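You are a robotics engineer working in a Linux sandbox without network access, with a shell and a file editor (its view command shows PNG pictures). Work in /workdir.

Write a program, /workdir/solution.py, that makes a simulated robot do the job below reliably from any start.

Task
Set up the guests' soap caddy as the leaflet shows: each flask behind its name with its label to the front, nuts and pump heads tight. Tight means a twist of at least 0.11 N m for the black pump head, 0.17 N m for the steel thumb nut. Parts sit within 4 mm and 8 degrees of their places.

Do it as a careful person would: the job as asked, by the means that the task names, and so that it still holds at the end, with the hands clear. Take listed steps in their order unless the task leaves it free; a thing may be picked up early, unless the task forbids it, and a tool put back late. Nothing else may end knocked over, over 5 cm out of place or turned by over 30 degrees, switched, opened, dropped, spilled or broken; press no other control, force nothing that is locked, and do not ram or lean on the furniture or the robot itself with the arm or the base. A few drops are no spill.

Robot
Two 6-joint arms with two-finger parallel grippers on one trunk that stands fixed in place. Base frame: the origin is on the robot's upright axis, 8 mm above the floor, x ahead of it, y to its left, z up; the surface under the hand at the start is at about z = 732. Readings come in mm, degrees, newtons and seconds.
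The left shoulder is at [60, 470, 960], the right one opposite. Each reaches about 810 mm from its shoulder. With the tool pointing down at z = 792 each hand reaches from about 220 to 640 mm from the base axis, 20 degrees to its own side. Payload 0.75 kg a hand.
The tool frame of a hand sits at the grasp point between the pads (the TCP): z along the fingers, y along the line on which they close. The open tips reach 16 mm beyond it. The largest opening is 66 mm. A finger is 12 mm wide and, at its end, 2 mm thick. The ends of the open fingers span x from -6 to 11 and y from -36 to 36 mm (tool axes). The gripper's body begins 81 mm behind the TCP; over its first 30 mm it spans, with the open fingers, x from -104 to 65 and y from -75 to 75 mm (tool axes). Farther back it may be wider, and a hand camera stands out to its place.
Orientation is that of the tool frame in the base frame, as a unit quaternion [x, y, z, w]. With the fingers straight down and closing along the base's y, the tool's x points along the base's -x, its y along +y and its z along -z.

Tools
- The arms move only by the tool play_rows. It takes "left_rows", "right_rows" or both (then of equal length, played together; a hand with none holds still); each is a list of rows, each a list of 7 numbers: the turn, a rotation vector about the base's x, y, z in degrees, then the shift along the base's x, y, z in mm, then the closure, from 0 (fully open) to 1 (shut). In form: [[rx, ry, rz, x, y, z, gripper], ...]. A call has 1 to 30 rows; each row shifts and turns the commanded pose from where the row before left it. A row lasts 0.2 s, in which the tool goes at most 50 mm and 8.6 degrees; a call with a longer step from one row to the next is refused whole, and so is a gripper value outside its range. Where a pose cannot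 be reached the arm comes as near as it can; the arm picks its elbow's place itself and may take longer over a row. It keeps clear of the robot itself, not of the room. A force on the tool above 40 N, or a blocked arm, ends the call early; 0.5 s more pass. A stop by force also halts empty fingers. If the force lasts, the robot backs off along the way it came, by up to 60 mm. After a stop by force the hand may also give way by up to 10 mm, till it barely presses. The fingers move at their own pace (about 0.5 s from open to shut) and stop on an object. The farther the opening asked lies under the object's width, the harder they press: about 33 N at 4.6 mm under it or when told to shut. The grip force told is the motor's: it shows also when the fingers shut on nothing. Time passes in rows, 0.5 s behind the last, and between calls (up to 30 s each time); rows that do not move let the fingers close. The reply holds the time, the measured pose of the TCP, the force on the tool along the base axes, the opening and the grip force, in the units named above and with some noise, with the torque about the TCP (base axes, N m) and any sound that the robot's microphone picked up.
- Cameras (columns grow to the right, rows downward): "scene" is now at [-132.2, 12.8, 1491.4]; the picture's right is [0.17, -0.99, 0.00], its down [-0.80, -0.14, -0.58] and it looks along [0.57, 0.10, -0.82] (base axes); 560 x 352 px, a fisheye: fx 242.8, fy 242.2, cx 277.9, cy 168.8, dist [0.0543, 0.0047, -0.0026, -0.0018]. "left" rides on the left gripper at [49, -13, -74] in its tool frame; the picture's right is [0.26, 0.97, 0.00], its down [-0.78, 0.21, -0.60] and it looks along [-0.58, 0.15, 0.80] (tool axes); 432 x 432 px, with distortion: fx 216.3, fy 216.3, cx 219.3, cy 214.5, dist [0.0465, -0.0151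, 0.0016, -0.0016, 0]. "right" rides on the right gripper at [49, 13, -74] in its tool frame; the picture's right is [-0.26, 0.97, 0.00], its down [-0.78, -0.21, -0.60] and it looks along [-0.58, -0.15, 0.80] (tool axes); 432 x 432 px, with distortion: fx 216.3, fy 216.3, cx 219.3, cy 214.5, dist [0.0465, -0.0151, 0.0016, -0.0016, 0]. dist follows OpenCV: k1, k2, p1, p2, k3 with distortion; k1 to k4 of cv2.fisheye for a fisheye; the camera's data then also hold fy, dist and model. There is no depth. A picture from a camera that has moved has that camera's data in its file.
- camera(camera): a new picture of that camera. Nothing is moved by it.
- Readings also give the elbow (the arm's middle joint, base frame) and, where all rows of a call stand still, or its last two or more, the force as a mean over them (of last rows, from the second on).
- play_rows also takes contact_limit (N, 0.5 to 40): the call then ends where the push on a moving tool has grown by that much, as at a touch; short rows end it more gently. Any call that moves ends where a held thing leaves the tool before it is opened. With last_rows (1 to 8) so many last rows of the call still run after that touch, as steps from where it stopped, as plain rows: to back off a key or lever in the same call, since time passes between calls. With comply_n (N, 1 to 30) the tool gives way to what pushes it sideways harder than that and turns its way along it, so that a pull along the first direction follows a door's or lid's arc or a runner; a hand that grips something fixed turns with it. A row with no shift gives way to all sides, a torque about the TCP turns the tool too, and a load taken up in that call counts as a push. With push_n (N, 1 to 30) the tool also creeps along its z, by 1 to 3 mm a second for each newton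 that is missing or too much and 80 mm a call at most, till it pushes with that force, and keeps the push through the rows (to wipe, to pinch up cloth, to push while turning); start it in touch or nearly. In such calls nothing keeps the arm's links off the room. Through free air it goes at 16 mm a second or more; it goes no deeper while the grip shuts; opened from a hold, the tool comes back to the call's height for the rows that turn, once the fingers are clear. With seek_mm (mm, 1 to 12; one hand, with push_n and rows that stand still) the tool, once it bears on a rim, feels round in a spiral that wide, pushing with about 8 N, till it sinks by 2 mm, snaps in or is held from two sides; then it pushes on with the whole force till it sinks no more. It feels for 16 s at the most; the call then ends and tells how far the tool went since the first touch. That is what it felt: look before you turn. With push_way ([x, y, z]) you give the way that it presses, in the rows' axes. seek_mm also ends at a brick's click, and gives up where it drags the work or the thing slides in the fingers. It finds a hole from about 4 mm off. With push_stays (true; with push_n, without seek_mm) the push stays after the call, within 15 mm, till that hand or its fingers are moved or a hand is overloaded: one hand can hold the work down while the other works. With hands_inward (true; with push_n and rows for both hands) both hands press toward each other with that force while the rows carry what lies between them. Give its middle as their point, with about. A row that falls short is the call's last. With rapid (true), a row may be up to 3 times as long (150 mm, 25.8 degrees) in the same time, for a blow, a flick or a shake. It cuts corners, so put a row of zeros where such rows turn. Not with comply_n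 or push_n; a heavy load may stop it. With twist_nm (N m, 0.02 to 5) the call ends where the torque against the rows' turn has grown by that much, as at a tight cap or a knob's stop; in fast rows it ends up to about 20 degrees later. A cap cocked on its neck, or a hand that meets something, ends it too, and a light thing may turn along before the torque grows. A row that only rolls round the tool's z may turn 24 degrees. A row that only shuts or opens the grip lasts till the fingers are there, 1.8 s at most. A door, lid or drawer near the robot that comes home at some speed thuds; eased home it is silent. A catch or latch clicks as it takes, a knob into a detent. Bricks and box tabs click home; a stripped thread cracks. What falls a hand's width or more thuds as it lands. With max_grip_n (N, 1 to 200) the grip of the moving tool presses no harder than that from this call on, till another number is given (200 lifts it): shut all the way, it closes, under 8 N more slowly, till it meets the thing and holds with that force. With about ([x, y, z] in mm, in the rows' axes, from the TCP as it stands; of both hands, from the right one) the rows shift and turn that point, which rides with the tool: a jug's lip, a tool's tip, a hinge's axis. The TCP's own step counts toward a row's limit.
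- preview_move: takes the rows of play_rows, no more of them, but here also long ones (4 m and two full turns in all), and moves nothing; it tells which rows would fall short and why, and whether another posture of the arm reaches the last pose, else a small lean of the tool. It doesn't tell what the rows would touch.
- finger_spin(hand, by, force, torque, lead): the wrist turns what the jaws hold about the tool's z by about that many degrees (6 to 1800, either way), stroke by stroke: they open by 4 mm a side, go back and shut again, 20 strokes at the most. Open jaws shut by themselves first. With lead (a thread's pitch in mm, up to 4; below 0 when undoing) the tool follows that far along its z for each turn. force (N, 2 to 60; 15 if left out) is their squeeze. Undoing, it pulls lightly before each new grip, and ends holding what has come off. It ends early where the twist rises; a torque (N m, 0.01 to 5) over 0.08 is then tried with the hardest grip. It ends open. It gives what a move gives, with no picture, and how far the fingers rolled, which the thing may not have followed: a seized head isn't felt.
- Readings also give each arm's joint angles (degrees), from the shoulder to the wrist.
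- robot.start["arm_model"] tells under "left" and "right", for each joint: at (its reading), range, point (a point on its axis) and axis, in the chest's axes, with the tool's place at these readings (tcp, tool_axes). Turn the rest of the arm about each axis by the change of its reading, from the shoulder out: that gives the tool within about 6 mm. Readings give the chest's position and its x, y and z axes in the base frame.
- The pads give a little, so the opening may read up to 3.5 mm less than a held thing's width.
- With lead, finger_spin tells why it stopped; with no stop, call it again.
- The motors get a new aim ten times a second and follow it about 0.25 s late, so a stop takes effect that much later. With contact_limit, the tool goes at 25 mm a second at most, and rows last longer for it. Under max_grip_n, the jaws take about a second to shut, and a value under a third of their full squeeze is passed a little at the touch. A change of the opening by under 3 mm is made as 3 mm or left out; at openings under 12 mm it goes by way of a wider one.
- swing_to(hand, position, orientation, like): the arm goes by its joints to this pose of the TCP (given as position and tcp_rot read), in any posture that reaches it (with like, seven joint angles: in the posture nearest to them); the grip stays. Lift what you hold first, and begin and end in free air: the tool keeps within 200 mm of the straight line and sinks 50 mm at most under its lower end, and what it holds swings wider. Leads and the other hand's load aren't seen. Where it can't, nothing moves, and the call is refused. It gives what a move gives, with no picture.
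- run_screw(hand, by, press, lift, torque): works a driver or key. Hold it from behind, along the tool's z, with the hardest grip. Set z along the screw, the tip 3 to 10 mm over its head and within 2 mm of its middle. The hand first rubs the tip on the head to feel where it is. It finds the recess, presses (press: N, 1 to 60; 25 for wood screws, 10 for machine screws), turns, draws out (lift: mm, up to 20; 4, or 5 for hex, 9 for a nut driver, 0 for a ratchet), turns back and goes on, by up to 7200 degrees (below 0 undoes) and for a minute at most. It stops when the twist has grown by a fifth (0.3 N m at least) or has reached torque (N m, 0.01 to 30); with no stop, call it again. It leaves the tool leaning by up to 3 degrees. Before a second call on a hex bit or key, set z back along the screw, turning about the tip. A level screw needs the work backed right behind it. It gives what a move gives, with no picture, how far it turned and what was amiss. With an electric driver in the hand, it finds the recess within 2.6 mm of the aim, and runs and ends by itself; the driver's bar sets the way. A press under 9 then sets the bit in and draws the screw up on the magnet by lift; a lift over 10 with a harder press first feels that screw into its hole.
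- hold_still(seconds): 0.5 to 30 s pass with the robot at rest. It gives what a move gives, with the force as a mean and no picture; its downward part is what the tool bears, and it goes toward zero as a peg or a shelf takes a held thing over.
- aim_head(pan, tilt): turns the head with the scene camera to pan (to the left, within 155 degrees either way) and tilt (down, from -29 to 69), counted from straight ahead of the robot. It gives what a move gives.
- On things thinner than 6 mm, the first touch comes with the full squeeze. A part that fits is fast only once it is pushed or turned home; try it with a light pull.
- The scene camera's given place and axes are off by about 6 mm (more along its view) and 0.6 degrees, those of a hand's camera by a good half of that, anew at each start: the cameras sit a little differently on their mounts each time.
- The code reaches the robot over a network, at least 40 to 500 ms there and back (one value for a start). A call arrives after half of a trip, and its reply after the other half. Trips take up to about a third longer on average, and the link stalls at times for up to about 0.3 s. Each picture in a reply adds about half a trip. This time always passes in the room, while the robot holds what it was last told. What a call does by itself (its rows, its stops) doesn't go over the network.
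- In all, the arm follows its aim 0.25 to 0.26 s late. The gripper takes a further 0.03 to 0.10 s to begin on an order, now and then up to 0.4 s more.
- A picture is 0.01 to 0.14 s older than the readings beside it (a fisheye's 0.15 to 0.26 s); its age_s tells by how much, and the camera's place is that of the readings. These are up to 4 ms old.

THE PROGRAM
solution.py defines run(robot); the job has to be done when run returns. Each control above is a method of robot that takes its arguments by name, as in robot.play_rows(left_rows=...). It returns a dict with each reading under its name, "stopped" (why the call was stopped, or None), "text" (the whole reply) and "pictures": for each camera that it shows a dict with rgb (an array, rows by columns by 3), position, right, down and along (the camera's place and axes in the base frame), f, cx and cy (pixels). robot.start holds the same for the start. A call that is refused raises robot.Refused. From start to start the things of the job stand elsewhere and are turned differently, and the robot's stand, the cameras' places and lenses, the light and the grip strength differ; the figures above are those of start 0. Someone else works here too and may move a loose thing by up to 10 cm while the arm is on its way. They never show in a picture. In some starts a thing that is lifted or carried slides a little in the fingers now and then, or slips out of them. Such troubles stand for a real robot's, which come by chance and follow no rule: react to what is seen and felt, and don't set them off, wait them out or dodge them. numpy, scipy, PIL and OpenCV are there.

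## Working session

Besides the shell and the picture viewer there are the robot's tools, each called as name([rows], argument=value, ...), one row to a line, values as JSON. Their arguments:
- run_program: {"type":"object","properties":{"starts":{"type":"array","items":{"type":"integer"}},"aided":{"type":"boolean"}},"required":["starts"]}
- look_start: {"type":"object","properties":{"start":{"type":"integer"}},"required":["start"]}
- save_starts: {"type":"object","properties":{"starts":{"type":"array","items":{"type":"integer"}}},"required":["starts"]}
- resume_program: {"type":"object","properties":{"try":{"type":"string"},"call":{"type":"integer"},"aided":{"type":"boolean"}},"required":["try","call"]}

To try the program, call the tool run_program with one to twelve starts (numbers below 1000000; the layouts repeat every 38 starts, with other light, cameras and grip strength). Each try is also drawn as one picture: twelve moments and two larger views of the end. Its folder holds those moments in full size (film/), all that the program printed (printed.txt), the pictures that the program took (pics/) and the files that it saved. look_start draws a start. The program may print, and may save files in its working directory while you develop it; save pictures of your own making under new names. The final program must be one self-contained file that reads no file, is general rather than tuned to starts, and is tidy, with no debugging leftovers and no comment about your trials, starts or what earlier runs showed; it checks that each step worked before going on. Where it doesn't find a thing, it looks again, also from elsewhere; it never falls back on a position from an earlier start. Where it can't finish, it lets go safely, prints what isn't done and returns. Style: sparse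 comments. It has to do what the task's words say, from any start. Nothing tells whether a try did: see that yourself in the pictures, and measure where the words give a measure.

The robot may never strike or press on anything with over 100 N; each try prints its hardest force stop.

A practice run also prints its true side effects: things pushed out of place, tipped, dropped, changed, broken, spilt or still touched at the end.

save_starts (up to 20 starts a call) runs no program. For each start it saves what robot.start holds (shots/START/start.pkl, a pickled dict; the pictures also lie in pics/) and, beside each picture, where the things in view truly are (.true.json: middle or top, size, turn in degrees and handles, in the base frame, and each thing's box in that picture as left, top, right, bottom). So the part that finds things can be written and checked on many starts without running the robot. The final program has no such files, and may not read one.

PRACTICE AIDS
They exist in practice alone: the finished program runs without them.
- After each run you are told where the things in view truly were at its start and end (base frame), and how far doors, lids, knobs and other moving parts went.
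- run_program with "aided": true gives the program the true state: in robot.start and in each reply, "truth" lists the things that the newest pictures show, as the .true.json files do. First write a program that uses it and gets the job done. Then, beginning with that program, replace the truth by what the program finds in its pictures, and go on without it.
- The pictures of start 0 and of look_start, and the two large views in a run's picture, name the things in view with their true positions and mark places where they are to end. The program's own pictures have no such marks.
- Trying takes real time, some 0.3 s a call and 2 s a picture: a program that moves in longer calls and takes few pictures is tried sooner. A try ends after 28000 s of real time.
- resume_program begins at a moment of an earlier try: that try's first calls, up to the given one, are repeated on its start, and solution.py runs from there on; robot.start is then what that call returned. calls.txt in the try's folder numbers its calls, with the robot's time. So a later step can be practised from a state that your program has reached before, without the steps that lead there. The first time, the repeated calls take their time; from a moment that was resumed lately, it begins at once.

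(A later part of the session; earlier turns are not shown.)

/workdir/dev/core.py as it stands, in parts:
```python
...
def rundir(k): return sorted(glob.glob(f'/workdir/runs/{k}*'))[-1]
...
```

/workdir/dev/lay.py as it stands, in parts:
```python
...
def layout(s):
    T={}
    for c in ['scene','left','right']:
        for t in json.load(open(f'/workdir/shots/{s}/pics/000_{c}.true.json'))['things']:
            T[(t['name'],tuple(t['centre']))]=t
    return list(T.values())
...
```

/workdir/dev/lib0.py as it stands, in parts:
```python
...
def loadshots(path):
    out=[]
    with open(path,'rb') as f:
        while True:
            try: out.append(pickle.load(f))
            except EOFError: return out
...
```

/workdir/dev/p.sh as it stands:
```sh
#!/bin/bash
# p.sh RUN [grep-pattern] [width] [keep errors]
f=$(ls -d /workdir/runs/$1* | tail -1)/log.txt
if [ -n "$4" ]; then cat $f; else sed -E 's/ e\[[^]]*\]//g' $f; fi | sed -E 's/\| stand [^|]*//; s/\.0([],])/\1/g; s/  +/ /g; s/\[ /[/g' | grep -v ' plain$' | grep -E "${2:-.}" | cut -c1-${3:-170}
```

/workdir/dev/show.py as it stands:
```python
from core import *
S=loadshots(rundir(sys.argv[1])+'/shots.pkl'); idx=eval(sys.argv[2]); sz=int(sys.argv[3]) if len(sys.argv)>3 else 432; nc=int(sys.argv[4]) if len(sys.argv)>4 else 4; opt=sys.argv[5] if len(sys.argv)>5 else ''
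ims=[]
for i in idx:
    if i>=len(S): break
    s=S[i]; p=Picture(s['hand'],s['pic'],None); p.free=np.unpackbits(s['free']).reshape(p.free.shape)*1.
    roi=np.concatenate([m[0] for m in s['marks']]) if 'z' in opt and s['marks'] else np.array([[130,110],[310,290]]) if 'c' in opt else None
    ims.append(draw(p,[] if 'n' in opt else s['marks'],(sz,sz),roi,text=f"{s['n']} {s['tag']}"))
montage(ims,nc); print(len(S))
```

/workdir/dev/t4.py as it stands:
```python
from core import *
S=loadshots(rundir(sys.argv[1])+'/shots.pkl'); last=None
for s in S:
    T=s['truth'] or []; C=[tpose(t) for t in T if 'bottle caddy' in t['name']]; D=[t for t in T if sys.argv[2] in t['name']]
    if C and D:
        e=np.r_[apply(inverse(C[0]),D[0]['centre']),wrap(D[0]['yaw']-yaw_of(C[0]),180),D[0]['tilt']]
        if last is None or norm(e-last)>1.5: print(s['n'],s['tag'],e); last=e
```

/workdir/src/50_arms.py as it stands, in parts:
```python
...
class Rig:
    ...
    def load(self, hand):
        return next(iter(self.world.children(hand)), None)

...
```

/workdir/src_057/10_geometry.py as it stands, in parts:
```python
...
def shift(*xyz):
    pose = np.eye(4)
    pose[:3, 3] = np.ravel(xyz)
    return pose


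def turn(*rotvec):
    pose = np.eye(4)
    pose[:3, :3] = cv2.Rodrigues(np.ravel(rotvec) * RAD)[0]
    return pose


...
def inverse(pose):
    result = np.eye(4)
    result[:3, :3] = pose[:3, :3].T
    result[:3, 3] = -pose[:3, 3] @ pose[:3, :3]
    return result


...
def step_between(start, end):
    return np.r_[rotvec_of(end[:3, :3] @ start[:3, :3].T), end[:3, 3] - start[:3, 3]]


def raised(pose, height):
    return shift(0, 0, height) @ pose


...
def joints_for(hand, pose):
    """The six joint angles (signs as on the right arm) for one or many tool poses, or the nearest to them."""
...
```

run_program(starts=[404,414,402,386,412,596,416,418,419,420,421,422], aided=true)

```text
start 404: the program ran to its end; ended at 754 s after 391 calls; force stops 0; side effects: none; picture: runs/063_start404/film.png
truly, at the start (base frame, mm): black bottle caddy middle [383.0, -127.0, 806.0], turned -124.0 degrees; steel drip dish middle [362.0, 254.0, 740.0], turned -94.0 degrees; teal shampoo flask middle [515.0, 119.0, 804.0], turned -76.0 degrees; pink conditioner flask middle [421.0, 390.0, 804.0], turned -112.0 degrees; orange shower gel flask middle [426.0, 136.0, 804.0], turned -140.0 degrees; silver lock plate middle [242.0, -4.0, 750.0], turned -89.0 degrees; steel thumb nut middle [301.0, -292.0, 741.0], turned -72.0 degrees; black pump head middle [385.0, -360.0, 822.0], turned -91.0 degrees; black pump head middle [384.0, -422.0, 822.0], turned -91.0 degrees; black pump head middle [382.0, -484.0, 822.0], turned -91.0 degrees; grey plate rest middle [242.0, -4.0, 740.0], turned -89.0 degrees; grey drying stand middle [391.0, -422.0, 790.0], turned -91.0 degrees; soap caddy leaflet middle [717.0, 155.0, 866.0], turned -91.0 degrees; notebook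 middle [607.0, -498.0, 740.0], turned -19.0 degrees
truly, at the end (base frame, mm): black bottle caddy middle [384.0, -131.0, 806.0], turned -126.0 degrees; steel drip dish middle [360.0, -112.0, 750.0], turned 54.0 degrees; teal shampoo flask middle [441.0, -95.0, 814.0], turned -127.0 degrees; pink conditioner flask middle [316.0, -76.0, 769.0], turned -130.0 degrees; orange shower gel flask middle [368.0, -195.0, 814.0], turned -126.0 degrees; silver lock plate middle [488.0, -168.0, 768.0], turned -12.0 degrees; steel thumb nut middle [226.0, -222.0, 741.0], turned -125.0 degrees; steel thumb nut middle [301.0, -292.0, 741.0], turned -72.0 degrees; black pump head middle [385.0, -360.0, 822.0], turned -91.0 degrees; black pump head middle [384.0, -422.0, 822.0], turned -91.0 degrees; black pump head middle [382.0, -484.0, 822.0], turned -91.0 degrees; grey drying stand middle [391.0, -422.0, 790.0], turned -91.0 degrees
32 drip dish: the dish is not where it was
293 lock plate: the plate has slid too far in the fingers
343 lock plate: no grip takes the plate to its place
343 lock plate: no place to set the plate down
356 lock plate: no grip takes the plate to its place
356 lock plate: no place to set the plate down
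368 lock plate: no grip takes the plate to its place
368 Not done: lock plate, left thumb nut, right thumb nut, P teal flask, P pink flask, P orang
pecks 7 moves 7 cpu 105 di te pi[  -4.5 -112.6  -45. ]/-4 or lo[-31.2  80.6 -99. ]/-66 nu[  67.     2.2 -137. ]/0 pu[122.7 117.2 -24. ]/35 pu[173.4 152.8 -24. ]/35 pu[224.8 187.6 -24. ]/35

start 414: the program ran to its end; ended at 2536 s after 1232 calls; force stops 0; side effects: none; picture: runs/063_start414/film.png
truly, at the start (base frame, mm): black bottle caddy middle [417.0, 27.0, 807.0], turned -89.0 degrees; steel drip dish middle [554.0, 308.0, 741.0], turned 65.0 degrees; teal shampoo flask middle [431.0, 327.0, 805.0], turned -109.0 degrees; pink conditioner flask middle [524.0, 449.0, 805.0], turned -116.0 degrees; orange shower gel flask middle [331.0, 259.0, 805.0], turned 41.0 degrees; silver lock plate middle [239.0, 15.0, 751.0], turned -93.0 degrees; steel thumb nut middle [443.0, -138.0, 741.0], turned -40.0 degrees; steel thumb nut middle [348.0, -292.0, 741.0], turned -5.0 degrees; black pump head middle [426.0, -209.0, 823.0], turned -86.0 degrees; black pump head middle [430.0, -271.0, 823.0], turned -86.0 degrees; black pump head middle [435.0, -333.0, 823.0], turned -86.0 degrees; grey drying stand middle [437.0, -271.0, 791.0], turned -86.0 degrees; grey plate rest middle [239.0, 15.0, 741.0], turned -93.0 degrees
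truly, at the end (base frame, mm): black bottle caddy middle [422.0, 28.0, 807.0], turned -91.0 degrees; steel drip dish middle [392.0, 28.0, 751.0], turned -91.0 degrees; teal shampoo flask middle [448.0, 89.0, 815.0], turned -93.0 degrees; pink conditioner flask middle [446.0, 27.0, 815.0], turned -93.0 degrees; orange shower gel flask middle [445.0, -35.0, 815.0], turned -90.0 degrees; silver lock plate middle [447.0, 26.0, 868.0], turned -91.0 degrees; black pump head middle [441.0, 89.0, 847.0], turned -92.0 degrees; black pump head middle [439.0, 27.0, 847.0], turned -86.0 degrees; grey drying stand middle [436.0, -271.0, 791.0], turned -86.0 degrees
259 !! [272] None ['heard: thud']
259 !! DROP second nut from 126
259 left thumb nut: injected drop
457 !! [471] None ['heard: thud']
457 !! DROP first nut from 126
457 right thumb nut: injected drop
655 !! [668] None ['heard: thud']
1211 Not done: P orange flask
pecks 14 moves 13 cpu 275 di te pi or lo nu pu[  24.6 -278.8  -90. ]/-30 pu pu[ 0.7 -1.2  0. ]/5

start 402: the program ran to its end; ended at 1816 s after 847 calls; force stops 0; side effects: caddy nut is still touched; picture: runs/063_start402/film.png
truly, at the start (base frame, mm): black bottle caddy middle [474.0, 100.0, 817.0], turned -92.0 degrees; steel drip dish middle [318.0, 257.0, 751.0], turned 154.0 degrees; teal shampoo flask middle [526.0, 356.0, 815.0], turned -67.0 degrees; pink conditioner flask middle [456.0, 461.0, 815.0], turned -114.0 degrees; orange shower gel flask middle [588.0, 166.0, 815.0], turned -92.0 degrees; silver lock plate middle [346.0, 45.0, 761.0], turned -99.0 degrees; steel thumb nut middle [272.0, -88.0, 752.0], turned -20.0 degrees; steel thumb nut middle [331.0, -147.0, 752.0], turned 110.0 degrees; black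 pump head middle [497.0, -149.0, 833.0], turned -95.0 degrees; black pump head middle [491.0, -211.0, 833.0], turned -95.0 degrees; black pump head middle [486.0, -273.0, 833.0], turned -95.0 degrees; grey plate rest middle [346.0, 45.0, 751.0], turned -99.0 degrees; grey drying stand middle [498.0, -212.0, 801.0], turned -95.0 degrees; soap caddy leaflet middle [759.0, 253.0, 877.0], turned -82.0 degrees
truly, at the end (base frame, mm): black bottle caddy middle [474.0, 100.0, 817.0], turned -92.0 degrees; steel drip dish middle [443.0, 100.0, 761.0], turned -92.0 degrees; teal shampoo flask middle [502.0, 160.0, 825.0], turned -92.0 degrees; pink conditioner flask middle [499.0, 98.0, 825.0], turned -92.0 degrees; orange shower gel flask middle [497.0, 36.0, 825.0], turned -92.0 degrees; silver lock plate middle [500.0, 99.0, 878.0], turned 87.0 degrees; steel thumb nut middle [275.0, -638.0, 753.0], turned 89.0 degrees; black pump head middle [497.0, -149.0, 833.0], turned -95.0 degrees; black pump head middle [491.0, -211.0, 833.0], turned -95.0 degrees; black pump head middle [486.0, -273.0, 833.0], turned -95.0 degrees; grey drying stand middle [498.0, -212.0, 801.0], turned -95.0 degrees
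32 drip dish: the dish does not sit right
120 !! DROP orange flask from 83
120 orange flask: injected drop
346 !! [360] None ['heard: thud, thud']
346 !! DROP second nut from 239
346 !! [361] None ['heard: thud']
346 left thumb nut: injected drop
821 Not done: left thumb nut, right thumb nut, P teal flask, P pink flask, P orange flask
pecks 5 moves 16 cpu 247 di te pi or lo nu[ 632.5 -198.4 -136. ]/0 pu[186.   13.4 -24. ]/-3 pu[248.2   9.6 -24. ]/-3 pu[310.4   6.8 -24. ]/-3

start 386: the program ran to its end; ended at 2104 s after 995 calls; force stops 0; side effects: none; picture: runs/063_start386/film.png
truly, at the start (base frame, mm): black bottle caddy middle [459.0, -42.0, 822.0], turned -86.0 degrees; steel drip dish middle [274.0, 228.0, 756.0], turned 81.0 degrees; teal shampoo flask middle [571.0, 275.0, 820.0], turned -102.0 degrees; pink conditioner flask middle [429.0, 322.0, 820.0], turned 54.0 degrees; orange shower gel flask middle [538.0, 150.0, 820.0], turned -75.0 degrees; silver lock plate middle [269.0, -27.0, 766.0], turned -117.0 degrees; steel thumb nut middle [278.0, -186.0, 756.0], turned -107.0 degrees; steel thumb nut middle [345.0, -320.0, 756.0], turned -129.0 degrees; black pump head middle [443.0, -293.0, 838.0], turned -71.0 degrees; black pump head middle [463.0, -352.0, 838.0], turned -71.0 degrees; black pump head middle [482.0, -438.0, 769.0], turned -100.0 degrees; grey drying stand middle [470.0, -350.0, 806.0], turned -71.0 degrees; grey plate rest middle [269.0, -27.0, 756.0], turned -117.0 degrees
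truly, at the end (base frame, mm): black bottle caddy middle [454.0, -46.0, 822.0], turned -89.0 degrees; steel drip dish middle [425.0, -47.0, 766.0], turned -89.0 degrees; teal shampoo flask middle [479.0, 17.0, 830.0], turned -90.0 degrees; pink conditioner flask middle [479.0, -45.0, 830.0], turned -92.0 degrees; orange shower gel flask middle [480.0, -108.0, 830.0], turned -91.0 degrees; silver lock plate middle [478.0, -46.0, 883.0], turned 91.0 degrees; black pump head middle [472.0, 16.0, 862.0], turned -85.0 degrees; black pump head middle [472.0, -46.0, 862.0], turned -88.0 degrees; black pump head middle [473.0, -108.0, 862.0], turned -88.0 degrees; grey drying stand middle [470.0, -350.0, 806.0], turned -71.0 degrees
986 The caddy is set up.
pecks 12 moves 10 cpu 142 di te pi or lo nu nu pu pu pu

start 412: the program ran to its end; ended at 3026 s after 1545 calls; force stops 0; side effects: none; picture: runs/063_start412/film.png
truly, at the start (base frame, mm): black bottle caddy middle [416.0, 41.0, 803.0], turned -99.0 degrees; steel drip dish middle [259.0, 345.0, 737.0], turned -127.0 degrees; teal shampoo flask middle [318.0, 212.0, 801.0], turned 147.0 degrees; pink conditioner flask middle [470.0, 405.0, 801.0], turned -17.0 degrees; orange shower gel flask middle [534.0, 231.0, 801.0], turned -46.0 degrees; silver lock plate middle [244.0, 31.0, 747.0], turned -69.0 degrees; steel thumb nut middle [377.0, -166.0, 738.0], turned 29.0 degrees; steel thumb nut middle [262.0, -237.0, 738.0], turned -79.0 degrees; black pump head middle [536.0, -168.0, 819.0], turned -86.0 degrees; black pump head middle [540.0, -230.0, 819.0], turned -86.0 degrees; black pump head middle [529.0, -316.0, 743.0], turned -88.0 degrees; grey plate rest middle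 [244.0, 31.0, 737.0], turned -69.0 degrees; grey drying stand middle [547.0, -230.0, 787.0], turned -86.0 degrees
truly, at the end (base frame, mm): black bottle caddy middle [419.0, 39.0, 803.0], turned -102.0 degrees; steel drip dish middle [390.0, 44.0, 747.0], turned 78.0 degrees; teal shampoo flask middle [456.0, 95.0, 811.0], turned -104.0 degrees; pink conditioner flask middle [444.0, 34.0, 811.0], turned -104.0 degrees; orange shower gel flask middle [430.0, -27.0, 811.0], turned -102.0 degrees; silver lock plate middle [443.0, 33.0, 864.0], turned 78.0 degrees; black pump head middle [555.0, 443.0, 751.0], turned -33.0 degrees; black pump head middle [455.0, 88.0, 843.0], turned -13.0 degrees; black pump head middle [437.0, 35.0, 843.0], turned -99.0 degrees
462 right thumb nut: the second nut does not go into its place
970 !! [991] stopped in row 4 (right hand): the held thing left the tool; the commanded pose i
970 P teal flask: stopped in row 4 (right hand): the held thing left the tool; the commanded p
1019 !! [1075] None ["right hand out of reach, approached as far as the arm can: row 4 (row 4: 
1331 P orange flask: the pump or its place is not to be seen
1526 Not done: P orange flask
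pecks 37 moves 13 cpu 289 di te pi or lo nu pu[-361.4   30.8  -92. ]/69 pu[6.6 6.8 0. ]/89 pu

start 596: the program ran to its end; ended at 2568 s after 1397 calls; force stops 0; side effects: none; picture: runs/063_start596/film.png
truly, at the start (base frame, mm): black bottle caddy middle [544.0, -71.0, 807.0], turned -117.0 degrees; steel drip dish middle [440.0, 167.0, 741.0], turned -86.0 degrees; teal shampoo flask middle [717.0, 224.0, 805.0], turned 165.0 degrees; pink conditioner flask middle [610.0, 287.0, 805.0], turned 67.0 degrees; orange shower gel flask middle [543.0, 204.0, 805.0], turned 100.0 degrees; silver lock plate middle [380.0, -58.0, 751.0], turned -83.0 degrees; steel thumb nut middle [338.0, -257.0, 741.0], turned -85.0 degrees; steel thumb nut middle [415.0, -352.0, 741.0], turned -78.0 degrees; black pump head middle [620.0, -363.0, 823.0], turned -135.0 degrees; black pump head middle [577.0, -407.0, 823.0], turned -135.0 degrees; black pump head middle [533.0, -451.0, 823.0], turned -135.0 degrees; grey plate rest middle [380.0, -58.0, 741.0], turned -83.0 degrees; grey drying stand middle [582.0, -412.0, 791.0], turned -135.0 degrees
truly, at the end (base frame, mm): black bottle caddy middle [539.0, -66.0, 807.0], turned -112.0 degrees; steel drip dish middle [511.0, -54.0, 751.0], turned -112.0 degrees; teal shampoo flask middle [585.0, -18.0, 815.0], turned -114.0 degrees; pink conditioner flask middle [562.0, -75.0, 815.0], turned -114.0 degrees; orange shower gel flask middle [539.0, -133.0, 815.0], turned -114.0 degrees; silver lock plate middle [562.0, -74.0, 868.0], turned -112.0 degrees; black pump head middle [578.0, -15.0, 847.0], turned -110.0 degrees; black pump head middle [555.0, -73.0, 847.0], turned -109.0 degrees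; black pump head middle [532.0, -131.0, 847.0], turned -108.0 degrees; grey drying stand middle [582.0, -412.0, 791.0], turned -135.0 degrees
687 !! [725] None ['right hand out of reach, approached as far as the arm can: row 3 (row 3: j
1072 P pink flask: the right hand cannot reach so far
1389 The caddy is set up.
pecks 17 moves 15 cpu 132 di te pi or lo nu nu pu pu pu

start 416: the program ran to its end; ended at 1769 s after 910 calls; force stops 1, the hardest at 40 N; side effects: none; picture: runs/063_start416/film.png
truly, at the start (base frame, mm): black bottle caddy middle [439.0, 45.0, 809.0], turned -77.0 degrees; steel drip dish middle [283.0, 285.0, 743.0], turned 175.0 degrees; teal shampoo flask middle [436.0, 337.0, 807.0], turned -100.0 degrees; pink conditioner flask middle [444.0, 448.0, 807.0], turned -105.0 degrees; orange shower gel flask middle [448.0, 242.0, 807.0], turned -93.0 degrees; silver lock plate middle [271.0, 5.0, 753.0], turned -73.0 degrees; steel thumb nut middle [456.0, -213.0, 744.0], turned -58.0 degrees; steel thumb nut middle [387.0, -267.0, 744.0], turned -19.0 degrees; black pump head middle [530.0, -163.0, 825.0], turned -73.0 degrees; black pump head middle [548.0, -223.0, 825.0], turned -73.0 degrees; black pump head middle [567.0, -282.0, 825.0], turned -73.0 degrees; grey plate rest middle [271.0, 5.0, 743.0], turned -73.0 degrees; grey drying stand middle [555.0, -220.0, 793.0], turned -73.0 degrees
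truly, at the end (base frame, mm): 
32 drip dish: the dish is not where it was
61 !! [70] stopped in row 1 (left hand): the force on the tool passed its limit at 40 N (the 
61 drip dish: the grip missed the dish
98 !! [111] None ['heard: thud']
98 !! DROP dish from 200
98 drip dish: injected drop
333 !! [348] stopped in row 1 (left hand): the held thing left the tool; the commanded pose is
891 Not done: right thumb nut, P teal flask, P pink flask, P orange flask
pecks 7 moves 13 cpu 206 di te pi or lo nu pu[160.9  25.4 -24. ]/5 pu[223.4  30.5 -24. ]/5 pu[285.   36.8 -24. ]/5

start 418: the program crashed; ended at 0 s after 0 calls; force stops 0; side effects: none; picture: runs/063_start418/film.png
truly, at the start (base frame, mm): black bottle caddy middle [485.0, -100.0, 817.0], turned 71.0 degrees; steel drip dish middle [321.0, 293.0, 751.0], turned 140.0 degrees; teal shampoo flask middle [435.0, 211.0, 815.0], turned 75.0 degrees; pink conditioner flask middle [462.0, 297.0, 815.0], turned 15.0 degrees; orange shower gel flask middle [436.0, 84.0, 815.0], turned -94.0 degrees; silver lock plate middle [305.0, -84.0, 761.0], turned -116.0 degrees; black pump head middle [443.0, -347.0, 833.0], turned -114.0 degrees; black pump head middle [418.0, -404.0, 833.0], turned -114.0 degrees; black pump head middle [393.0, -460.0, 833.0], turned -114.0 degrees; grey plate rest middle [305.0, -84.0, 751.0], turned -116.0 degrees; grey drying stand middle [424.0, -407.0, 801.0], turned -114.0 degrees; soap caddy leaflet middle [685.0, 272.0, 876.0], turned -100.0 degrees
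truly, at the end (base frame, mm): black bottle caddy middle [485.0, -100.0, 817.0], turned 71.0 degrees; steel drip dish middle [321.0, 293.0, 751.0], turned 140.0 degrees; teal shampoo flask middle [435.0, 211.0, 815.0], turned 75.0 degrees; pink conditioner flask middle [462.0, 297.0, 815.0], turned 15.0 degrees; orange shower gel flask middle [436.0, 84.0, 815.0], turned -94.0 degrees; silver lock plate middle [305.0, -84.0, 761.0], turned -116.0 degrees; black pump head middle [443.0, -347.0, 833.0], turned -114.0 degrees; black pump head middle [418.0, -404.0, 833.0], turned -114.0 degrees; black pump head middle [393.0, -460.0, 833.0], turned -114.0 degrees; grey plate rest middle [305.0, -84.0, 751.0], turned -116.0 degrees; grey drying stand middle [424.0, -407.0, 801.0], turned -114.0 degrees; soap caddy leaflet middle [685.0, 272.0, 876.0], turned -100.0 degrees
Traceback (most recent call last):
  File "solution.py", line 3, in run
    def run(robot): devrun(robot,7000,None,None)
                    ~~~~~~^^^^^^^^^^^^^^^^^^^^^^
  File "/workdir/dev/harness.py", line 95, in devrun
    else: job.begin(); job.drops=eval(open('/workdir/dev/drops.txt').read()).get(START,())
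          ~~~~~~~~~^^
  File "/workdir/src/80_job.py", line 14, in begin
    arm.follow([raised(arm.tool, max(1060 - arm.tool[2, 3], 0))])
    ~~~~~~~~~~^^^^^^^^^^^^^^^^^^^^^^^^^^^^^^^^^^^^^^^^^^^^^^^^^^^
  File "/workdir/src/50_arms.py", line 86, in follow
    return self.drive([self.world.joints_at(self.hand, tool) for tool in path], **options)
           ~~~~~~~~~~^^^^^^^^^^^^^^^^^^^^^^^^^^^^^^^^^^^^^^^^^^^^^^^^^^^^^^^^^^^^^^^^^^^^^
  File "/workdir/src/50_arms.py", line 67, in drive
    raise Setback(f"the {self.hand} hand cannot reach so far")
core.Setback: the left hand cannot reach so far

start 419: the program crashed; ended at 0 s after 0 calls; force stops 0; side effects: none; picture: runs/063_start419/film.png
truly, at the start (base frame, mm): black bottle caddy middle [388.0, -113.0, 807.0], turned -101.0 degrees; steel drip dish middle [308.0, 226.0, 741.0], turned -57.0 degrees; teal shampoo flask middle [434.0, 266.0, 805.0], turned 44.0 degrees; pink conditioner flask middle [381.0, 361.0, 805.0], turned -102.0 degrees; orange shower gel flask middle [450.0, 102.0, 805.0], turned 33.0 degrees; silver lock plate middle [221.0, -102.0, 751.0], turned -68.0 degrees; steel thumb nut middle [363.0, -293.0, 742.0], turned -73.0 degrees; steel thumb nut middle [361.0, -434.0, 742.0], turned 162.0 degrees; black pump head middle [533.0, -221.0, 823.0], turned -102.0 degrees; black pump head middle [520.0, -282.0, 823.0], turned -102.0 degrees; black pump head middle [507.0, -343.0, 823.0], turned -102.0 degrees; grey plate rest middle [221.0, -102.0, 741.0], turned -68.0 degrees; grey drying stand middle [527.0, -284.0, 791.0], turned -102.0 degrees; soap caddy leaflet middle [675.0, 52.0, 867.0], turned -112.0 degrees
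truly, at the end (base frame, mm): black bottle caddy middle [388.0, -113.0, 807.0], turned -101.0 degrees; steel drip dish middle [308.0, 226.0, 741.0], turned -57.0 degrees; teal shampoo flask middle [434.0, 266.0, 805.0], turned 44.0 degrees; pink conditioner flask middle [381.0, 361.0, 805.0], turned -102.0 degrees; orange shower gel flask middle [450.0, 102.0, 805.0], turned 33.0 degrees; silver lock plate middle [221.0, -102.0, 751.0], turned -68.0 degrees; steel thumb nut middle [363.0, -293.0, 742.0], turned -73.0 degrees; steel thumb nut middle [361.0, -434.0, 742.0], turned 162.0 degrees; black pump head middle [533.0, -221.0, 823.0], turned -102.0 degrees; black pump head middle [520.0, -282.0, 823.0], turned -102.0 degrees; black pump head middle [507.0, -343.0, 823.0], turned -102.0 degrees; grey plate rest middle [221.0, -102.0, 741.0], turned -68.0 degrees; grey drying stand middle [527.0, -284.0, 791.0], turned -102.0 degrees; soap caddy leaflet middle [675.0, 52.0, 867.0], turned -112.0 degrees
Traceback (most recent call last):
  File "solution.py", line 3, in run
    def run(robot): devrun(robot,7000,None,None)
                    ~~~~~~^^^^^^^^^^^^^^^^^^^^^^
  File "/workdir/dev/harness.py", line 95, in devrun
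    else: job.begin(); job.drops=eval(open('/workdir/dev/drops.txt').read()).get(START,())
          ~~~~~~~~~^^
  File "/workdir/src/80_job.py", line 14, in begin
    arm.follow([raised(arm.tool, max(1060 - arm.tool[2, 3], 0))])
    ~~~~~~~~~~^^^^^^^^^^^^^^^^^^^^^^^^^^^^^^^^^^^^^^^^^^^^^^^^^^^
  File "/workdir/src/50_arms.py", line 86, in follow
    return self.drive([self.world.joints_at(self.hand, tool) for tool in path], **options)
           ~~~~~~~~~~^^^^^^^^^^^^^^^^^^^^^^^^^^^^^^^^^^^^^^^^^^^^^^^^^^^^^^^^^^^^^^^^^^^^^
  File "/workdir/src/50_arms.py", line 67, in drive
    raise Setback(f"the {self.hand} hand cannot reach so far")
core.Setback: the left hand cannot reach so far

start 420: the program crashed; ended at 5 s after 2 calls; force stops 0; side effects: none; picture: runs/063_start420/film.png
truly, at the start (base frame, mm): black bottle caddy middle [434.0, 149.0, 814.0], turned -91.0 degrees; steel drip dish middle [269.0, 597.0, 748.0], turned -8.0 degrees; teal shampoo flask middle [480.0, 420.0, 812.0], turned -55.0 degrees; pink conditioner flask middle [346.0, 472.0, 812.0], turned -54.0 degrees; orange shower gel flask middle [341.0, 323.0, 812.0], turned -94.0 degrees; silver lock plate middle [258.0, 136.0, 758.0], turned -101.0 degrees; steel thumb nut middle [355.0, -84.0, 749.0], turned -107.0 degrees; steel thumb nut middle [474.0, -65.0, 749.0], turned -51.0 degrees; black pump head middle [595.0, -36.0, 830.0], turned -102.0 degrees; black pump head middle [582.0, -96.0, 830.0], turned -102.0 degrees; black pump head middle [569.0, -157.0, 830.0], turned -102.0 degrees; grey plate rest middle [258.0, 136.0, 748.0], turned -101.0 degrees; grey drying stand middle [589.0, -98.0, 798.0], turned -102.0 degrees
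truly, at the end (base frame, mm): black bottle caddy middle [434.0, 149.0, 814.0], turned -91.0 degrees; steel drip dish middle [269.0, 597.0, 748.0], turned -8.0 degrees; teal shampoo flask middle [480.0, 420.0, 812.0], turned -55.0 degrees; pink conditioner flask middle [346.0, 472.0, 812.0], turned -54.0 degrees; orange shower gel flask middle [341.0, 323.0, 812.0], turned -94.0 degrees; silver lock plate middle [258.0, 136.0, 758.0], turned -101.0 degrees; steel thumb nut middle [355.0, -84.0, 749.0], turned -107.0 degrees; steel thumb nut middle [474.0, -65.0, 749.0], turned -51.0 degrees; black pump head middle [595.0, -36.0, 830.0], turned -102.0 degrees; black pump head middle [582.0, -96.0, 830.0], turned -102.0 degrees; black pump head middle [569.0, -157.0, 830.0], turned -102.0 degrees; grey plate rest middle [258.0, 136.0, 748.0], turned -101.0 degrees; grey drying stand middle [589.0, -98.0, 798.0], turned -102.0 degrees
Traceback (most recent call last):
  File "solution.py", line 3, in run
    def run(robot): devrun(robot,7000,None,None)
                    ~~~~~~^^^^^^^^^^^^^^^^^^^^^^
  File "/workdir/dev/harness.py", line 95, in devrun
    else: job.begin(); job.drops=eval(open('/workdir/dev/drops.txt').read()).get(START,())
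          ~~~~~~~~~^^
  File "/workdir/src/80_job.py", line 14, in begin
    arm.follow([raised(arm.tool, max(1060 - arm.tool[2, 3], 0))])
    ~~~~~~~~~~^^^^^^^^^^^^^^^^^^^^^^^^^^^^^^^^^^^^^^^^^^^^^^^^^^^
  File "/workdir/src/50_arms.py", line 86, in follow
    return self.drive([self.world.joints_at(self.hand, tool) for tool in path], **options)
           ~~~~~~~~~~^^^^^^^^^^^^^^^^^^^^^^^^^^^^^^^^^^^^^^^^^^^^^^^^^^^^^^^^^^^^^^^^^^^^^
  File "/workdir/src/50_arms.py", line 67, in drive
    raise Setback(f"the {self.hand} hand cannot reach so far")
core.Setback: the right hand cannot reach so far

start 421: the program ran to its end; ended at 2556 s after 1274 calls; force stops 0; side effects: none; picture: runs/063_start421/film.png
truly, at the start (base frame, mm): black bottle caddy middle [442.0, 123.0, 806.0], turned -62.0 degrees; steel drip dish middle [265.0, 388.0, 740.0], turned 99.0 degrees; teal shampoo flask middle [399.0, 403.0, 804.0], turned -112.0 degrees; pink conditioner flask middle [327.0, 531.0, 804.0], turned -143.0 degrees; orange shower gel flask middle [356.0, 314.0, 804.0], turned -83.0 degrees; silver lock plate middle [261.0, 100.0, 750.0], turned -74.0 degrees; steel thumb nut middle [324.0, -74.0, 741.0], turned -45.0 degrees; steel thumb nut middle [417.0, -57.0, 741.0], turned -82.0 degrees; black pump head middle [562.0, -105.0, 822.0], turned -82.0 degrees; black pump head middle [570.0, -166.0, 822.0], turned -82.0 degrees; black pump head middle [579.0, -228.0, 822.0], turned -82.0 degrees; soap caddy leaflet middle [642.0, 302.0, 866.0], turned -84.0 degrees; grey plate rest middle [261.0, 100.0, 740.0], turned -74.0 degrees; grey drying stand middle [577.0, -165.0, 790.0], turned -82.0 degrees
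truly, at the end (base frame, mm): black bottle caddy middle [443.0, 120.0, 806.0], turned -65.0 degrees; steel drip dish middle [415.0, 106.0, 750.0], turned -65.0 degrees; teal shampoo flask middle [439.0, 187.0, 814.0], turned -67.0 degrees; pink conditioner flask middle [465.0, 131.0, 814.0], turned -67.0 degrees; orange shower gel flask middle [491.0, 75.0, 814.0], turned -68.0 degrees; silver lock plate middle [465.0, 130.0, 867.0], turned 114.0 degrees; steel thumb nut middle [512.0, 29.0, 878.0], turned 4.0 degrees; black pump head middle [485.0, 72.0, 846.0], turned -70.0 degrees; black pump head middle [433.0, 184.0, 846.0], turned -62.0 degrees; black pump head middle [459.0, 128.0, 846.0], turned -65.0 degrees
85 !! [97] None ['heard: thud']
85 !! DROP orange flask from 159
85 orange flask: injected drop
311 !! [325] None ['heard: thud']
311 !! DROP first nut from 243
311 left thumb nut: injected drop
354 !! [406] None ['left hand out of reach, approached as far as the arm can: row 3 (row 3: jo
1268 The caddy is set up.
pecks 13 moves 17 cpu 222 di te pi or lo nu pu[-0.7 -0.5 -0. ]/-5 pu pu

start 422: the program ran to its end; ended at 1877 s after 932 calls; force stops 0; side effects: none; picture: runs/063_start422/film.png
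truly, at the start (base frame, mm): black bottle caddy middle [415.0, 8.0, 817.0], turned -74.0 degrees; steel drip dish middle [337.0, 338.0, 751.0], turned -99.0 degrees; teal shampoo flask middle [514.0, 197.0, 815.0], turned -97.0 degrees; pink conditioner flask middle [452.0, 298.0, 815.0], turned 95.0 degrees; orange shower gel flask middle [424.0, 204.0, 815.0], turned 28.0 degrees; silver lock plate middle [251.0, 21.0, 761.0], turned -104.0 degrees; steel thumb nut middle [304.0, -217.0, 752.0], turned -136.0 degrees; steel thumb nut middle [413.0, -330.0, 752.0], turned -102.0 degrees; black pump head middle [546.0, -212.0, 833.0], turned -115.0 degrees; black pump head middle [520.0, -268.0, 833.0], turned -115.0 degrees; black pump head middle [494.0, -324.0, 833.0], turned -115.0 degrees; grey plate rest middle [251.0, 21.0, 751.0], turned -104.0 degrees; grey drying stand middle [526.0, -271.0, 801.0], turned -115.0 degrees; soap caddy leaflet middle [694.0, 186.0, 877.0], turned -101.0 degrees
truly, at the end (base frame, mm): 
32 !! DROP dish from 76
32 drip dish: injected drop
126 !! [142] None ['heard: thud']
126 !! DROP orange flask from 152
126 orange flask: injected drop
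298 !! DROP plate from 152
298 lock plate: injected drop
912 Not done: left thumb nut, P teal flask, P pink flask, P orange flask
pecks 9 moves 12 cpu 234 di te pi or lo nu pu[184.6  47.3 -24. ]/-41 pu[231.3   6.9 -24. ]/-41 pu[278.  -33.5 -24. ]/-41
```

```bash
cd /workdir/dev; cat > t_begin.py <<'E'
from core import *
from lay import layout
seen=set()
for s in sorted(int(k) for k in os.listdir('/workdir/shots')):
    r=pickle.load(open(f'/workdir/shots/{s}/start.pkl','rb')); key=tuple(np.round(np.r_[r['left_position'],r['right_position']]/25))
    if key in seen or s>37 and s not in (38,39,51,54,63,66,81,97,386,396,397,412,413,518,596): continue
    seen.add(key); out=[]
    for h in HANDS:
        t=shift(r[h+'_position'])@turn(Rotation.from_quat(r[h+'_tcp_rot']).as_rotvec(degrees=True)); q=joints_for(h,t); q2=joints_for(h,raised(t,max(1060-t[2,3],0)))
        if q2[2]<34 or t[2,3]<950: out.append(f'{h[0]} {t[:3,3].round()} {q[2]:.0f}>{q2[2]:.0f}')
    if out: print(s,*out,[t['yaw'] for t in layout(s) if 'bottle caddy' in t['name']])
E
timeout 300 python3 t_begin.py | head -40; python3 -c "
from lay import layout
print([(t['centre'],t['yaw']) for t in layout(0) if 'bottle caddy' in t['name']])"
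```

```text
9 l [353.  30. 992.] 45>13 [93.0]
26 l [ 351.   47. 1006.] 50>31 [-117.0]
30 l [ 351.   43. 1004.] 48>26 [-63.0]
518 l [354.  13. 997.] 33>13 [-124.0]
[([545.0, -6.0, 805.0], 71.0)]
```

```bash
cd /workdir/dev; ./p.sh 063_start404 . 170 | sed -n '/CHECKPOINT 293/,/CHECKPOINT 356/p' | grep -v "  *step" | head -60; timeout 100 python3 t4.py 063_start404 lock | tail -22 | cut -c1-160
```

```text
** CHECKPOINT 293 t 559.8 cpu 85 done teal flask
== [293] plate right lean 0 w42 to caddy cost 3.6 [0. 25.2 131. ] 0 True
#87 [297] right whole 0.49/338/1.5 | caddy 0.55/236/2.6 | plate 0.82/985/2.1
#88 [299] right whole 0.50/355/2.2 | caddy 0.54/248/1.3 | plate 0.81/1021/0.4
#89 [301] right whole 0.43/345/1.2 | caddy 0.49/235/2.3 | plate 0.81/1123/0.5
#90 [307] right whole 0.44/115/2.7 | caddy 0.52/91/2.3 | plate 0.82/1123/1.6
#91 [312] right whole 0.54/927/4.6 | caddy 0.57/272/2.9 | teal f 0.84/15/0.9 | pink f 0.70/226/5.0 | orange 0.65/124/2.4 | plate 0.77/1170/1.7
#92 [313] left whole 0.65/1250/2.7 | caddy 0.67/388/2.5 | teal f 0.56/339/1.8 | pink f 0.68/280/4.6 | orange 0.65/261/1.3 | plate 0.72/544/2.6
#93 [315] right whole 0.59/748/2.3 | caddy 0.57/254/2.4 | teal f 0.34/22/1.2 | pink f 0.43/136/2.1 | orange 0.52/60/2.1 | plate 0.71/973/4.2
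#94 [316] left whole 0.63/1264/0.5 | caddy 0.74/358/1.7 | teal f 0.55/342/1.1 | pink f 0.66/270/2.5 | orange 0.63/261/1.1 | plate 0.62/546/7.2
#95 [318] right whole 0.50/782/1.2 | caddy 0.50/235/1.6 | teal f 0.41/42/1.1 | pink f 0.35/156/2.7 | orange 0.35/72/1.7 | plate 0.71/981/1.7
#96 [319] left whole 0.65/1214/0.7 | caddy 0.76/346/1.5 | teal f 0.56/342/1.1 | pink f 0.71/254/2.1 | orange 0.63/260/1.0 | plate 0.67/592/6.2
 [328] lowered plate [-0.1 -1.1 0.1 -0.4 -0.1 8.6] [-0.8, -0.8, 2.7] 40.5
#97 [332] right whole 0.44/1021/2.4 | caddy 0.60/320/1.4 | teal f 0.62/165/2.7 | pink f 0.50/238/6.0 | orange 0.43/86/5.1 | plate 0.65/990/2.5
#98 [333] left whole 0.67/1048/1.2 | caddy 0.74/332/1.3 | teal f 0.58/312/2.4 | pink f 0.78/184/2.2 | orange 0.67/231/1.6 | plate 0.66/504/2.4
 [333] down plate [-4.2 -3.6 -0. -1.9 0.3 5.9] [-2.9, -3.6, 17.1] 39.7
#99 [335] right whole 0.27/908/2.1 | caddy 0.25/392/1.9 | teal f 0.80/64/4.3 | pink f 0.08/153/1.0 | orange 0.36/34/1.1 | plate 0.58/1031/3.1
#100 [336] left whole 0.64/1114/0.7 | caddy 0.73/332/1.1 | teal f 0.68/326/2.8 | pink f 0.57/216/1.6 | orange 0.58/258/2.1 | plate 0.66/531/4.1
Setback at the lock plate: the plate has slid too far in the fingers
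** CHECKPOINT 336 t 635.3 cpu 89 recover
 choose plate right [0.32, 0.31, 0.32, -0.07, -0.02, -0.13, -0.13, -0.17, -0.13, 0.32, 0.32] True [390.1 -140.6 930.5] 
** CHECKPOINT 343 t 645.7 cpu 90 recovered
Setback at the lock plate: no grip takes the plate to its place
** CHECKPOINT 343 t 645.7 cpu 91 recover
 choose plate right [0.32, 0.32, 0.32, -0.06, -0.23, -0.1, -0.12, -0.18, -0.13, 0.32, 0.33] True [390.8 -141. 956.8] 
Setback at the lock plate: no place to set the plate down
** CHECKPOINT 350 t 657.3 cpu 93 recover
 choose plate right [0.32, 0.32, 0.3, -0.07, -0.15, -0.1, -0.1, -0.14, -0.14, 0.32, 0.32] True [390.9 -141. 956.9] 
** CHECKPOINT 356 t 666.5 cpu 95 recovered
0 [10] scene  [ -23.1 -185.7   17.    35.     0. ]
90 [307] right plate [ -22.  -183.7   42.    35.     0. ]
91 [312] right plate [ -0.4  23.9 174.    0.    1. ]
93 [315] right plate [  0.2  23.  169.    0.    1. ]
95 [318] right plate [  2.4  23.3 166.   -1.    1. ]
97 [332] right plate [  1.   23.6 143.   -1.    6. ]
99 [335] right plate [ -1.8  16.  159.   -4.   12. ]
101 [340] right  [ -0.4  15.8 200.   -4.   16. ]
103 [347] right  [ -0.1  17.2 226.   -4.   16. ]
111 [373] right  [ -0.7  18.  227.   -3.   16. ]
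```

```bash
cd /workdir/dev; ./p.sh 063_start404 . 170 | sed -n '/#96 /,/#97 /p' | head -30; ./p.sh 063_start404 . 170 | tail -32 | grep -v "choose plate right"; timeout 100 python3 show.py 063_start404 "[90,96,97,98,99,100]" 400 3 z
```

```text
#96 [319] left whole 0.65/1214/0.7 | caddy 0.76/346/1.5 | teal f 0.56/342/1.1 | pink f 0.71/254/2.1 | orange 0.63/260/1.0 | plate 0.67/592/6.2
 step [-0.1 0.7 0.2 -28.6]
 step [-0.2 0.6 0. -26.1]
 step [0.2 -0. 1.2 -22.2]
 step [0. -0. 0.2 -19.7]
 step [-0.1 0.1 0. -16.1]
 step [-0.1 -0.5 -0.5 -14.9]
 step [0.3 -0.3 -0.3 -13.2]
 step [0.2 -0.3 -0.3 -13.2]
 step [-0.1 -0.2 -0.4 -8.6]
 [328] lowered plate [-0.1 -1.1 0.1 -0.4 -0.1 8.6] [-0.8, -0.8, 2.7] 40.5
 step [-0.4 -0.5 -0.5 -5.4 5.5]
 step [-0.1 -1.1 -0.1 -3.8 12.5]
#97 [332] right whole 0.44/1021/2.4 | caddy 0.60/320/1.4 | teal f 0.62/165/2.7 | pink f 0.50/238/6.0 | orange 0.43/86/5.1 | plate 0.65/990/2.5
 step [-0.1 -1.1 -0.1 -3.8 12.5]
#97 [332] right whole 0.44/1021/2.4 | caddy 0.60/320/1.4 | teal f 0.62/165/2.7 | pink f 0.50/238/6.0 | orange 0.43/86/5.1 | plate 0.65/990/2.5
#98 [333] left whole 0.67/1048/1.2 | caddy 0.74/332/1.3 | teal f 0.58/312/2.4 | pink f 0.78/184/2.2 | orange 0.67/231/1.6 | plate 0.66/504/2.4
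 [333] down plate [-4.2 -3.6 -0. -1.9 0.3 5.9] [-2.9, -3.6, 17.1] 39.7
#99 [335] right whole 0.27/908/2.1 | caddy 0.25/392/1.9 | teal f 0.80/64/4.3 | pink f 0.08/153/1.0 | orange 0.36/34/1.1 | plate 0.58/1031/3.1
#100 [336] left whole 0.64/1114/0.7 | caddy 0.73/332/1.1 | teal f 0.68/326/2.8 | pink f 0.57/216/1.6 | orange 0.58/258/2.1 | plate 0.66/531/4.1
Setback at the lock plate: the plate has slid too far in the fingers
** CHECKPOINT 336 t 635.3 cpu 89 recover
** CHECKPOINT 343 t 645.7 cpu 90 recovered
Setback at the lock plate: no grip takes the plate to its place
** CHECKPOINT 343 t 645.7 cpu 91 recover
Setback at the lock plate: no place to set the plate down
** CHECKPOINT 350 t 657.3 cpu 93 recover
** CHECKPOINT 356 t 666.5 cpu 95 recovered
Setback at the lock plate: no grip takes the plate to its place
** CHECKPOINT 356 t 666.5 cpu 96 recover
Setback at the lock plate: no place to set the plate down
** CHECKPOINT 362 t 676.3 cpu 98 recover
** CHECKPOINT 368 t 685.7 cpu 100 recovered
Setback at the lock plate: no grip takes the plate to its place
no place to set the plate down
no place to set the plate down
!! [386] play_rows stopped in row 9 (right hand): the held thing left the tool; the commanded pose is now the measured one []
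Not done: lock plate, left thumb nut, right thumb nut, pump head on the teal flask, pump head on the pink flask, pump head on the orange flask
** CHECKPOINT 390 t 753.5 cpu 105 end
115
```

View /workdir/pics/m.png

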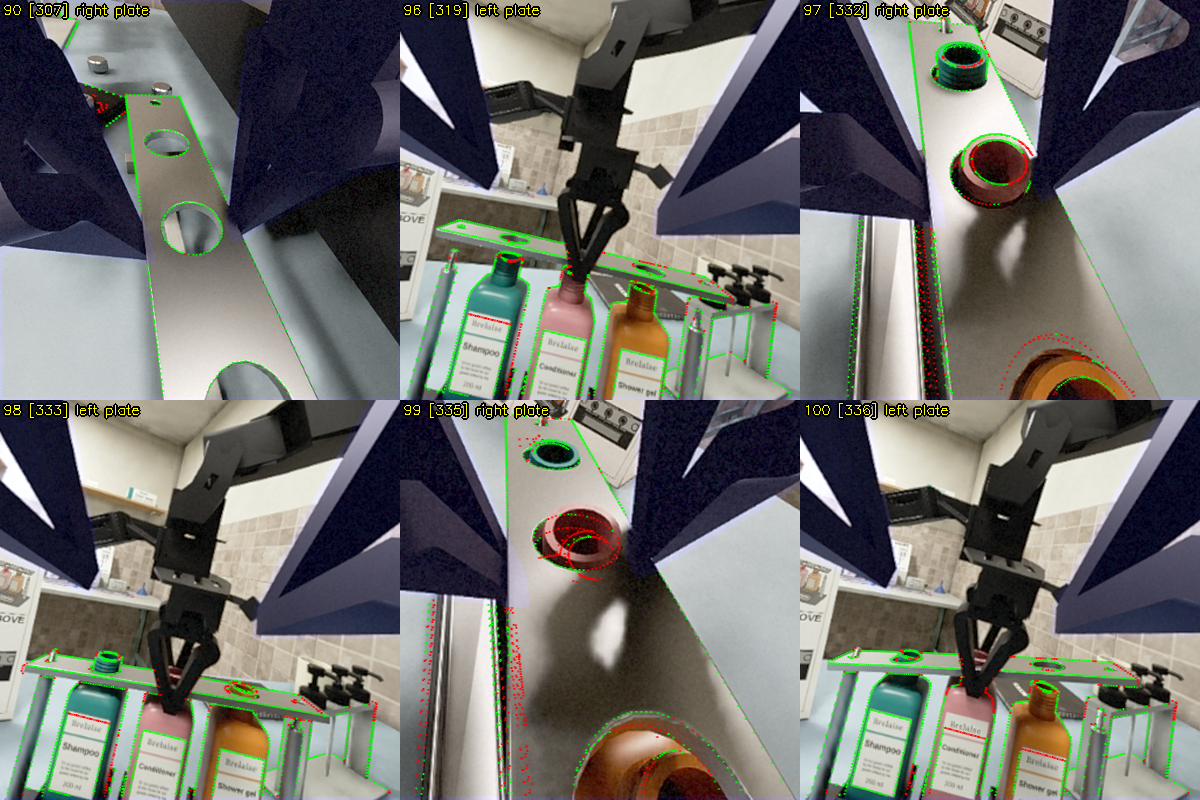

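```bash
cd /workdir/dev; ./p.sh 063_start404 '^#(8[7-9]|9[0-8]) ' 250 e | sed -E 's/\| (teal|pink|orange)[^|]*//g'; echo; ./p.sh 062_start404 . 250 e | grep -B14 -m1 "lowered plate" | grep '^#' | sed -E 's/\| (teal|pink|orange)[^|]*//g'; cat > t5.py <<'E'
from core import *
S=loadshots(rundir(sys.argv[1])+'/shots.pkl')
for i in eval(sys.argv[2]):
    s=S[i]; P=s['poses']; h=sys.argv[3]; n=sys.argv[4]
    print(i,s['hand'],'cam',step_between(CAMERA_MOUNT[h],inverse(P[h])@P[h+' camera']),'inhand',step_between(np.eye(4),DOWNWARD@inverse(P[h])@P[n]),'rel',step_between(np.eye(4),inverse(P['caddy'])@P[n]),s['reply'][h+'_grip_width'])
E
timeout 100 python3 t5.py 063_start404 "range(89,99)" right plate; timeout 100 python3 show.py 063_start404 "[91,92,95,96]" 600 2 z
```

```text
#87 [297] right whole 0.49/338/1.5 | caddy 0.55/236/2.6 e[0.3 -7.5 0.8 0.9] | plate 0.82/985/2.1 e[-179.9 -5.8 0.8 0.7]
#88 [299] right whole 0.50/355/2.2 | caddy 0.54/248/1.3 e[0.4 -7.6 0.7 1. ] | plate 0.81/1021/0.4 e[-179.9 -6. 0.9 0.7]
#89 [301] right whole 0.43/345/1.2 | caddy 0.49/235/2.3 e[0.4 -7.6 0.8 1. ] | plate 0.81/1123/0.5 e[-179.9 -5.8 0.4 0.7]
#90 [307] right whole 0.44/115/2.7 | caddy 0.52/91/2.3 e[0.4 -7.7 0.8 0.9] | plate 0.82/1123/1.6 e[-179.7 -3.9 -0.2 1.1]
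#91 [312] right whole 0.54/927/4.6 | caddy 0.57/272/2.9 e[0.3 -7.6 0.6 0.8] | plate 0.77/1170/1.7 e[-179.2 -6.1 0.3 2.5]
#92 [313] left whole 0.65/1250/2.7 | caddy 0.67/388/2.5 e[0.4 -7.9 0.5 0.9] | plate 0.72/544/2.6 e[-178.9 -5.7 0.4 -1. ]
#93 [315] right whole 0.59/748/2.3 | caddy 0.57/254/2.4 e[0.4 -7.8 0.4 0.9] | plate 0.71/973/4.2 e[-179.6 -5.8 1.5 1.4]
#94 [316] left whole 0.63/1264/0.5 | caddy 0.74/358/1.7 e[0.4 -7.9 0.5 0.9] | plate 0.62/546/7.2 e[-179.5 -5.3 1.6 -0.3]
#95 [318] right whole 0.50/782/1.2 | caddy 0.50/235/1.6 e[0.4 -7.9 0.4 0.9] | plate 0.71/981/1.7 e[-178.6 -5.8 1.4 0.6]
#96 [319] left whole 0.65/1214/0.7 | caddy 0.76/346/1.5 e[0.4 -7.9 0.4 0.9] | plate 0.67/592/6.2 e[-178.6 -5.6 1.6 -0.7]
#97 [332] right whole 0.44/1021/2.4 | caddy 0.60/320/1.4 e[-0.1 -7.7 0.6 0.9] | plate 0.65/990/2.5 e[-178.8 -4.4 2.1 -2.3]
#98 [333] left whole 0.67/1048/1.2 | caddy 0.74/332/1.3 e[0.2 -8. 0.4 0.9] | plate 0.66/504/2.4 e[-178.6 -4.8 1.8 -2.2]

#94 [317] left whole 0.63/1203/3.8 | caddy 0.73/338/3.4 e[-0.1 -3.4 -1. 0.8] | plate 0.72/530/6.4 e[-179.2 -2.4 -0.6 0.3]
#95 [321] right whole 0.63/1081/1.9 | caddy 0.61/360/1.2 e[-0.1 -3.4 -1. 0.9] | plate 0.78/1188/1.3 e[179.9 -2.2 -0.7 1.7]
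#96 [322] left whole 0.62/1150/0.6 | caddy 0.69/323/1.5 e[-0.1 -3.5 -0.9 0.9] | plate 0.73/552/4.0 e[180. -2. -0.7 0.9]
#97 [324] right whole 0.60/1145/1.6 | caddy 0.60/361/1.0 e[-0.1 -3.5 -0.9 0.8] | plate 0.76/943/1.4 e[-179.4 -2.2 -1.1 0.9]
#98 [325] left whole 0.66/1178/0.5 | caddy 0.75/324/1.3 e[-0.1 -3.5 -0.9 0.8] | plate 0.73/560/4.2 e[-179.4 -2.1 -1.1 0.1]
89 right cam [ 0.3 -0.3  0.5 -2.3 -3.  -2.6] inhand [  -0.1   12.9 -179.3   -4.5    0.5  -29.5] rel [   0.    -0.  -145.3  -24.4 -183.2   13.7] 52.7
90 right cam [ 0.3 -0.3  0.5 -2.3 -3.  -2.6] inhand [  0.6 -13.1 179.5  -3.7   0.9  -8.3] rel [  -0.1    0.4 -145.1  -24.7 -179.8   39.2] 40.7
91 right cam [ 0.3 -0.3  0.5 -2.3 -3.1 -2.6] inhand [  0.9 -13.7 179.3  -3.8   0.9  -7.7] rel [ -0.6  -1.6   0.5  -0.9  25.3 172.7] 40.7
92 left cam [ 0.3 -0.3  0.5 -2.3 -3.1 -2.6] inhand [  0.7 -10.8 179.6  -3.2   1.1 -11.2] rel [  1.2  -1.4   0.7  -1.3  25.7 169.1] 40.7
93 right cam [ 0.3 -0.3  0.5 -2.3 -3.1 -2.6] inhand [  0.4 -10.7 179.5  -2.9   0.9  -8.9] rel [ -0.3   0.   -0.   -1.6  24.1 166.6] 40.7
94 left cam [ 0.3 -0.3  0.5 -2.3 -3.1 -2.6] inhand [  0.  -10.4 179.6  -2.5   0.9  -9.6] rel [ -0.3   0.4   0.1  -2.1  24.6 164.8] 40.7
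95 right cam [ 0.3 -0.3  0.5 -2.3 -3.1 -2.6] inhand [  0.4 -10.7 179.5  -2.9   0.9  -8.8] rel [ -0.2  -0.2  -0.    0.6  24.5 162.7] 40.7
96 left cam [ 0.3 -0.3  0.5 -2.3 -3.1 -2.6] inhand [  0.3 -10.2 179.6  -2.6   0.9  -9.4] rel [  0.   -0.1   0.    0.3  24.6 161.4] 40.7
97 right cam [ 0.3 -0.3  0.5 -2.3 -3.1 -2.6] inhand [  6.4 -15.1 179.   -1.2   1.1  -6.9] rel [ -3.4  -3.9   0.1  -2.2  25.4 136.8] 39.7
98 left cam [ 0.3 -0.3  0.5 -2.3 -3.1 -2.6] inhand [  6.1 -16.2 178.8  -1.4   1.1  -6.7] rel [ -4.2  -3.6  -0.   -1.9  25.5 136.9] 39.7
115
```

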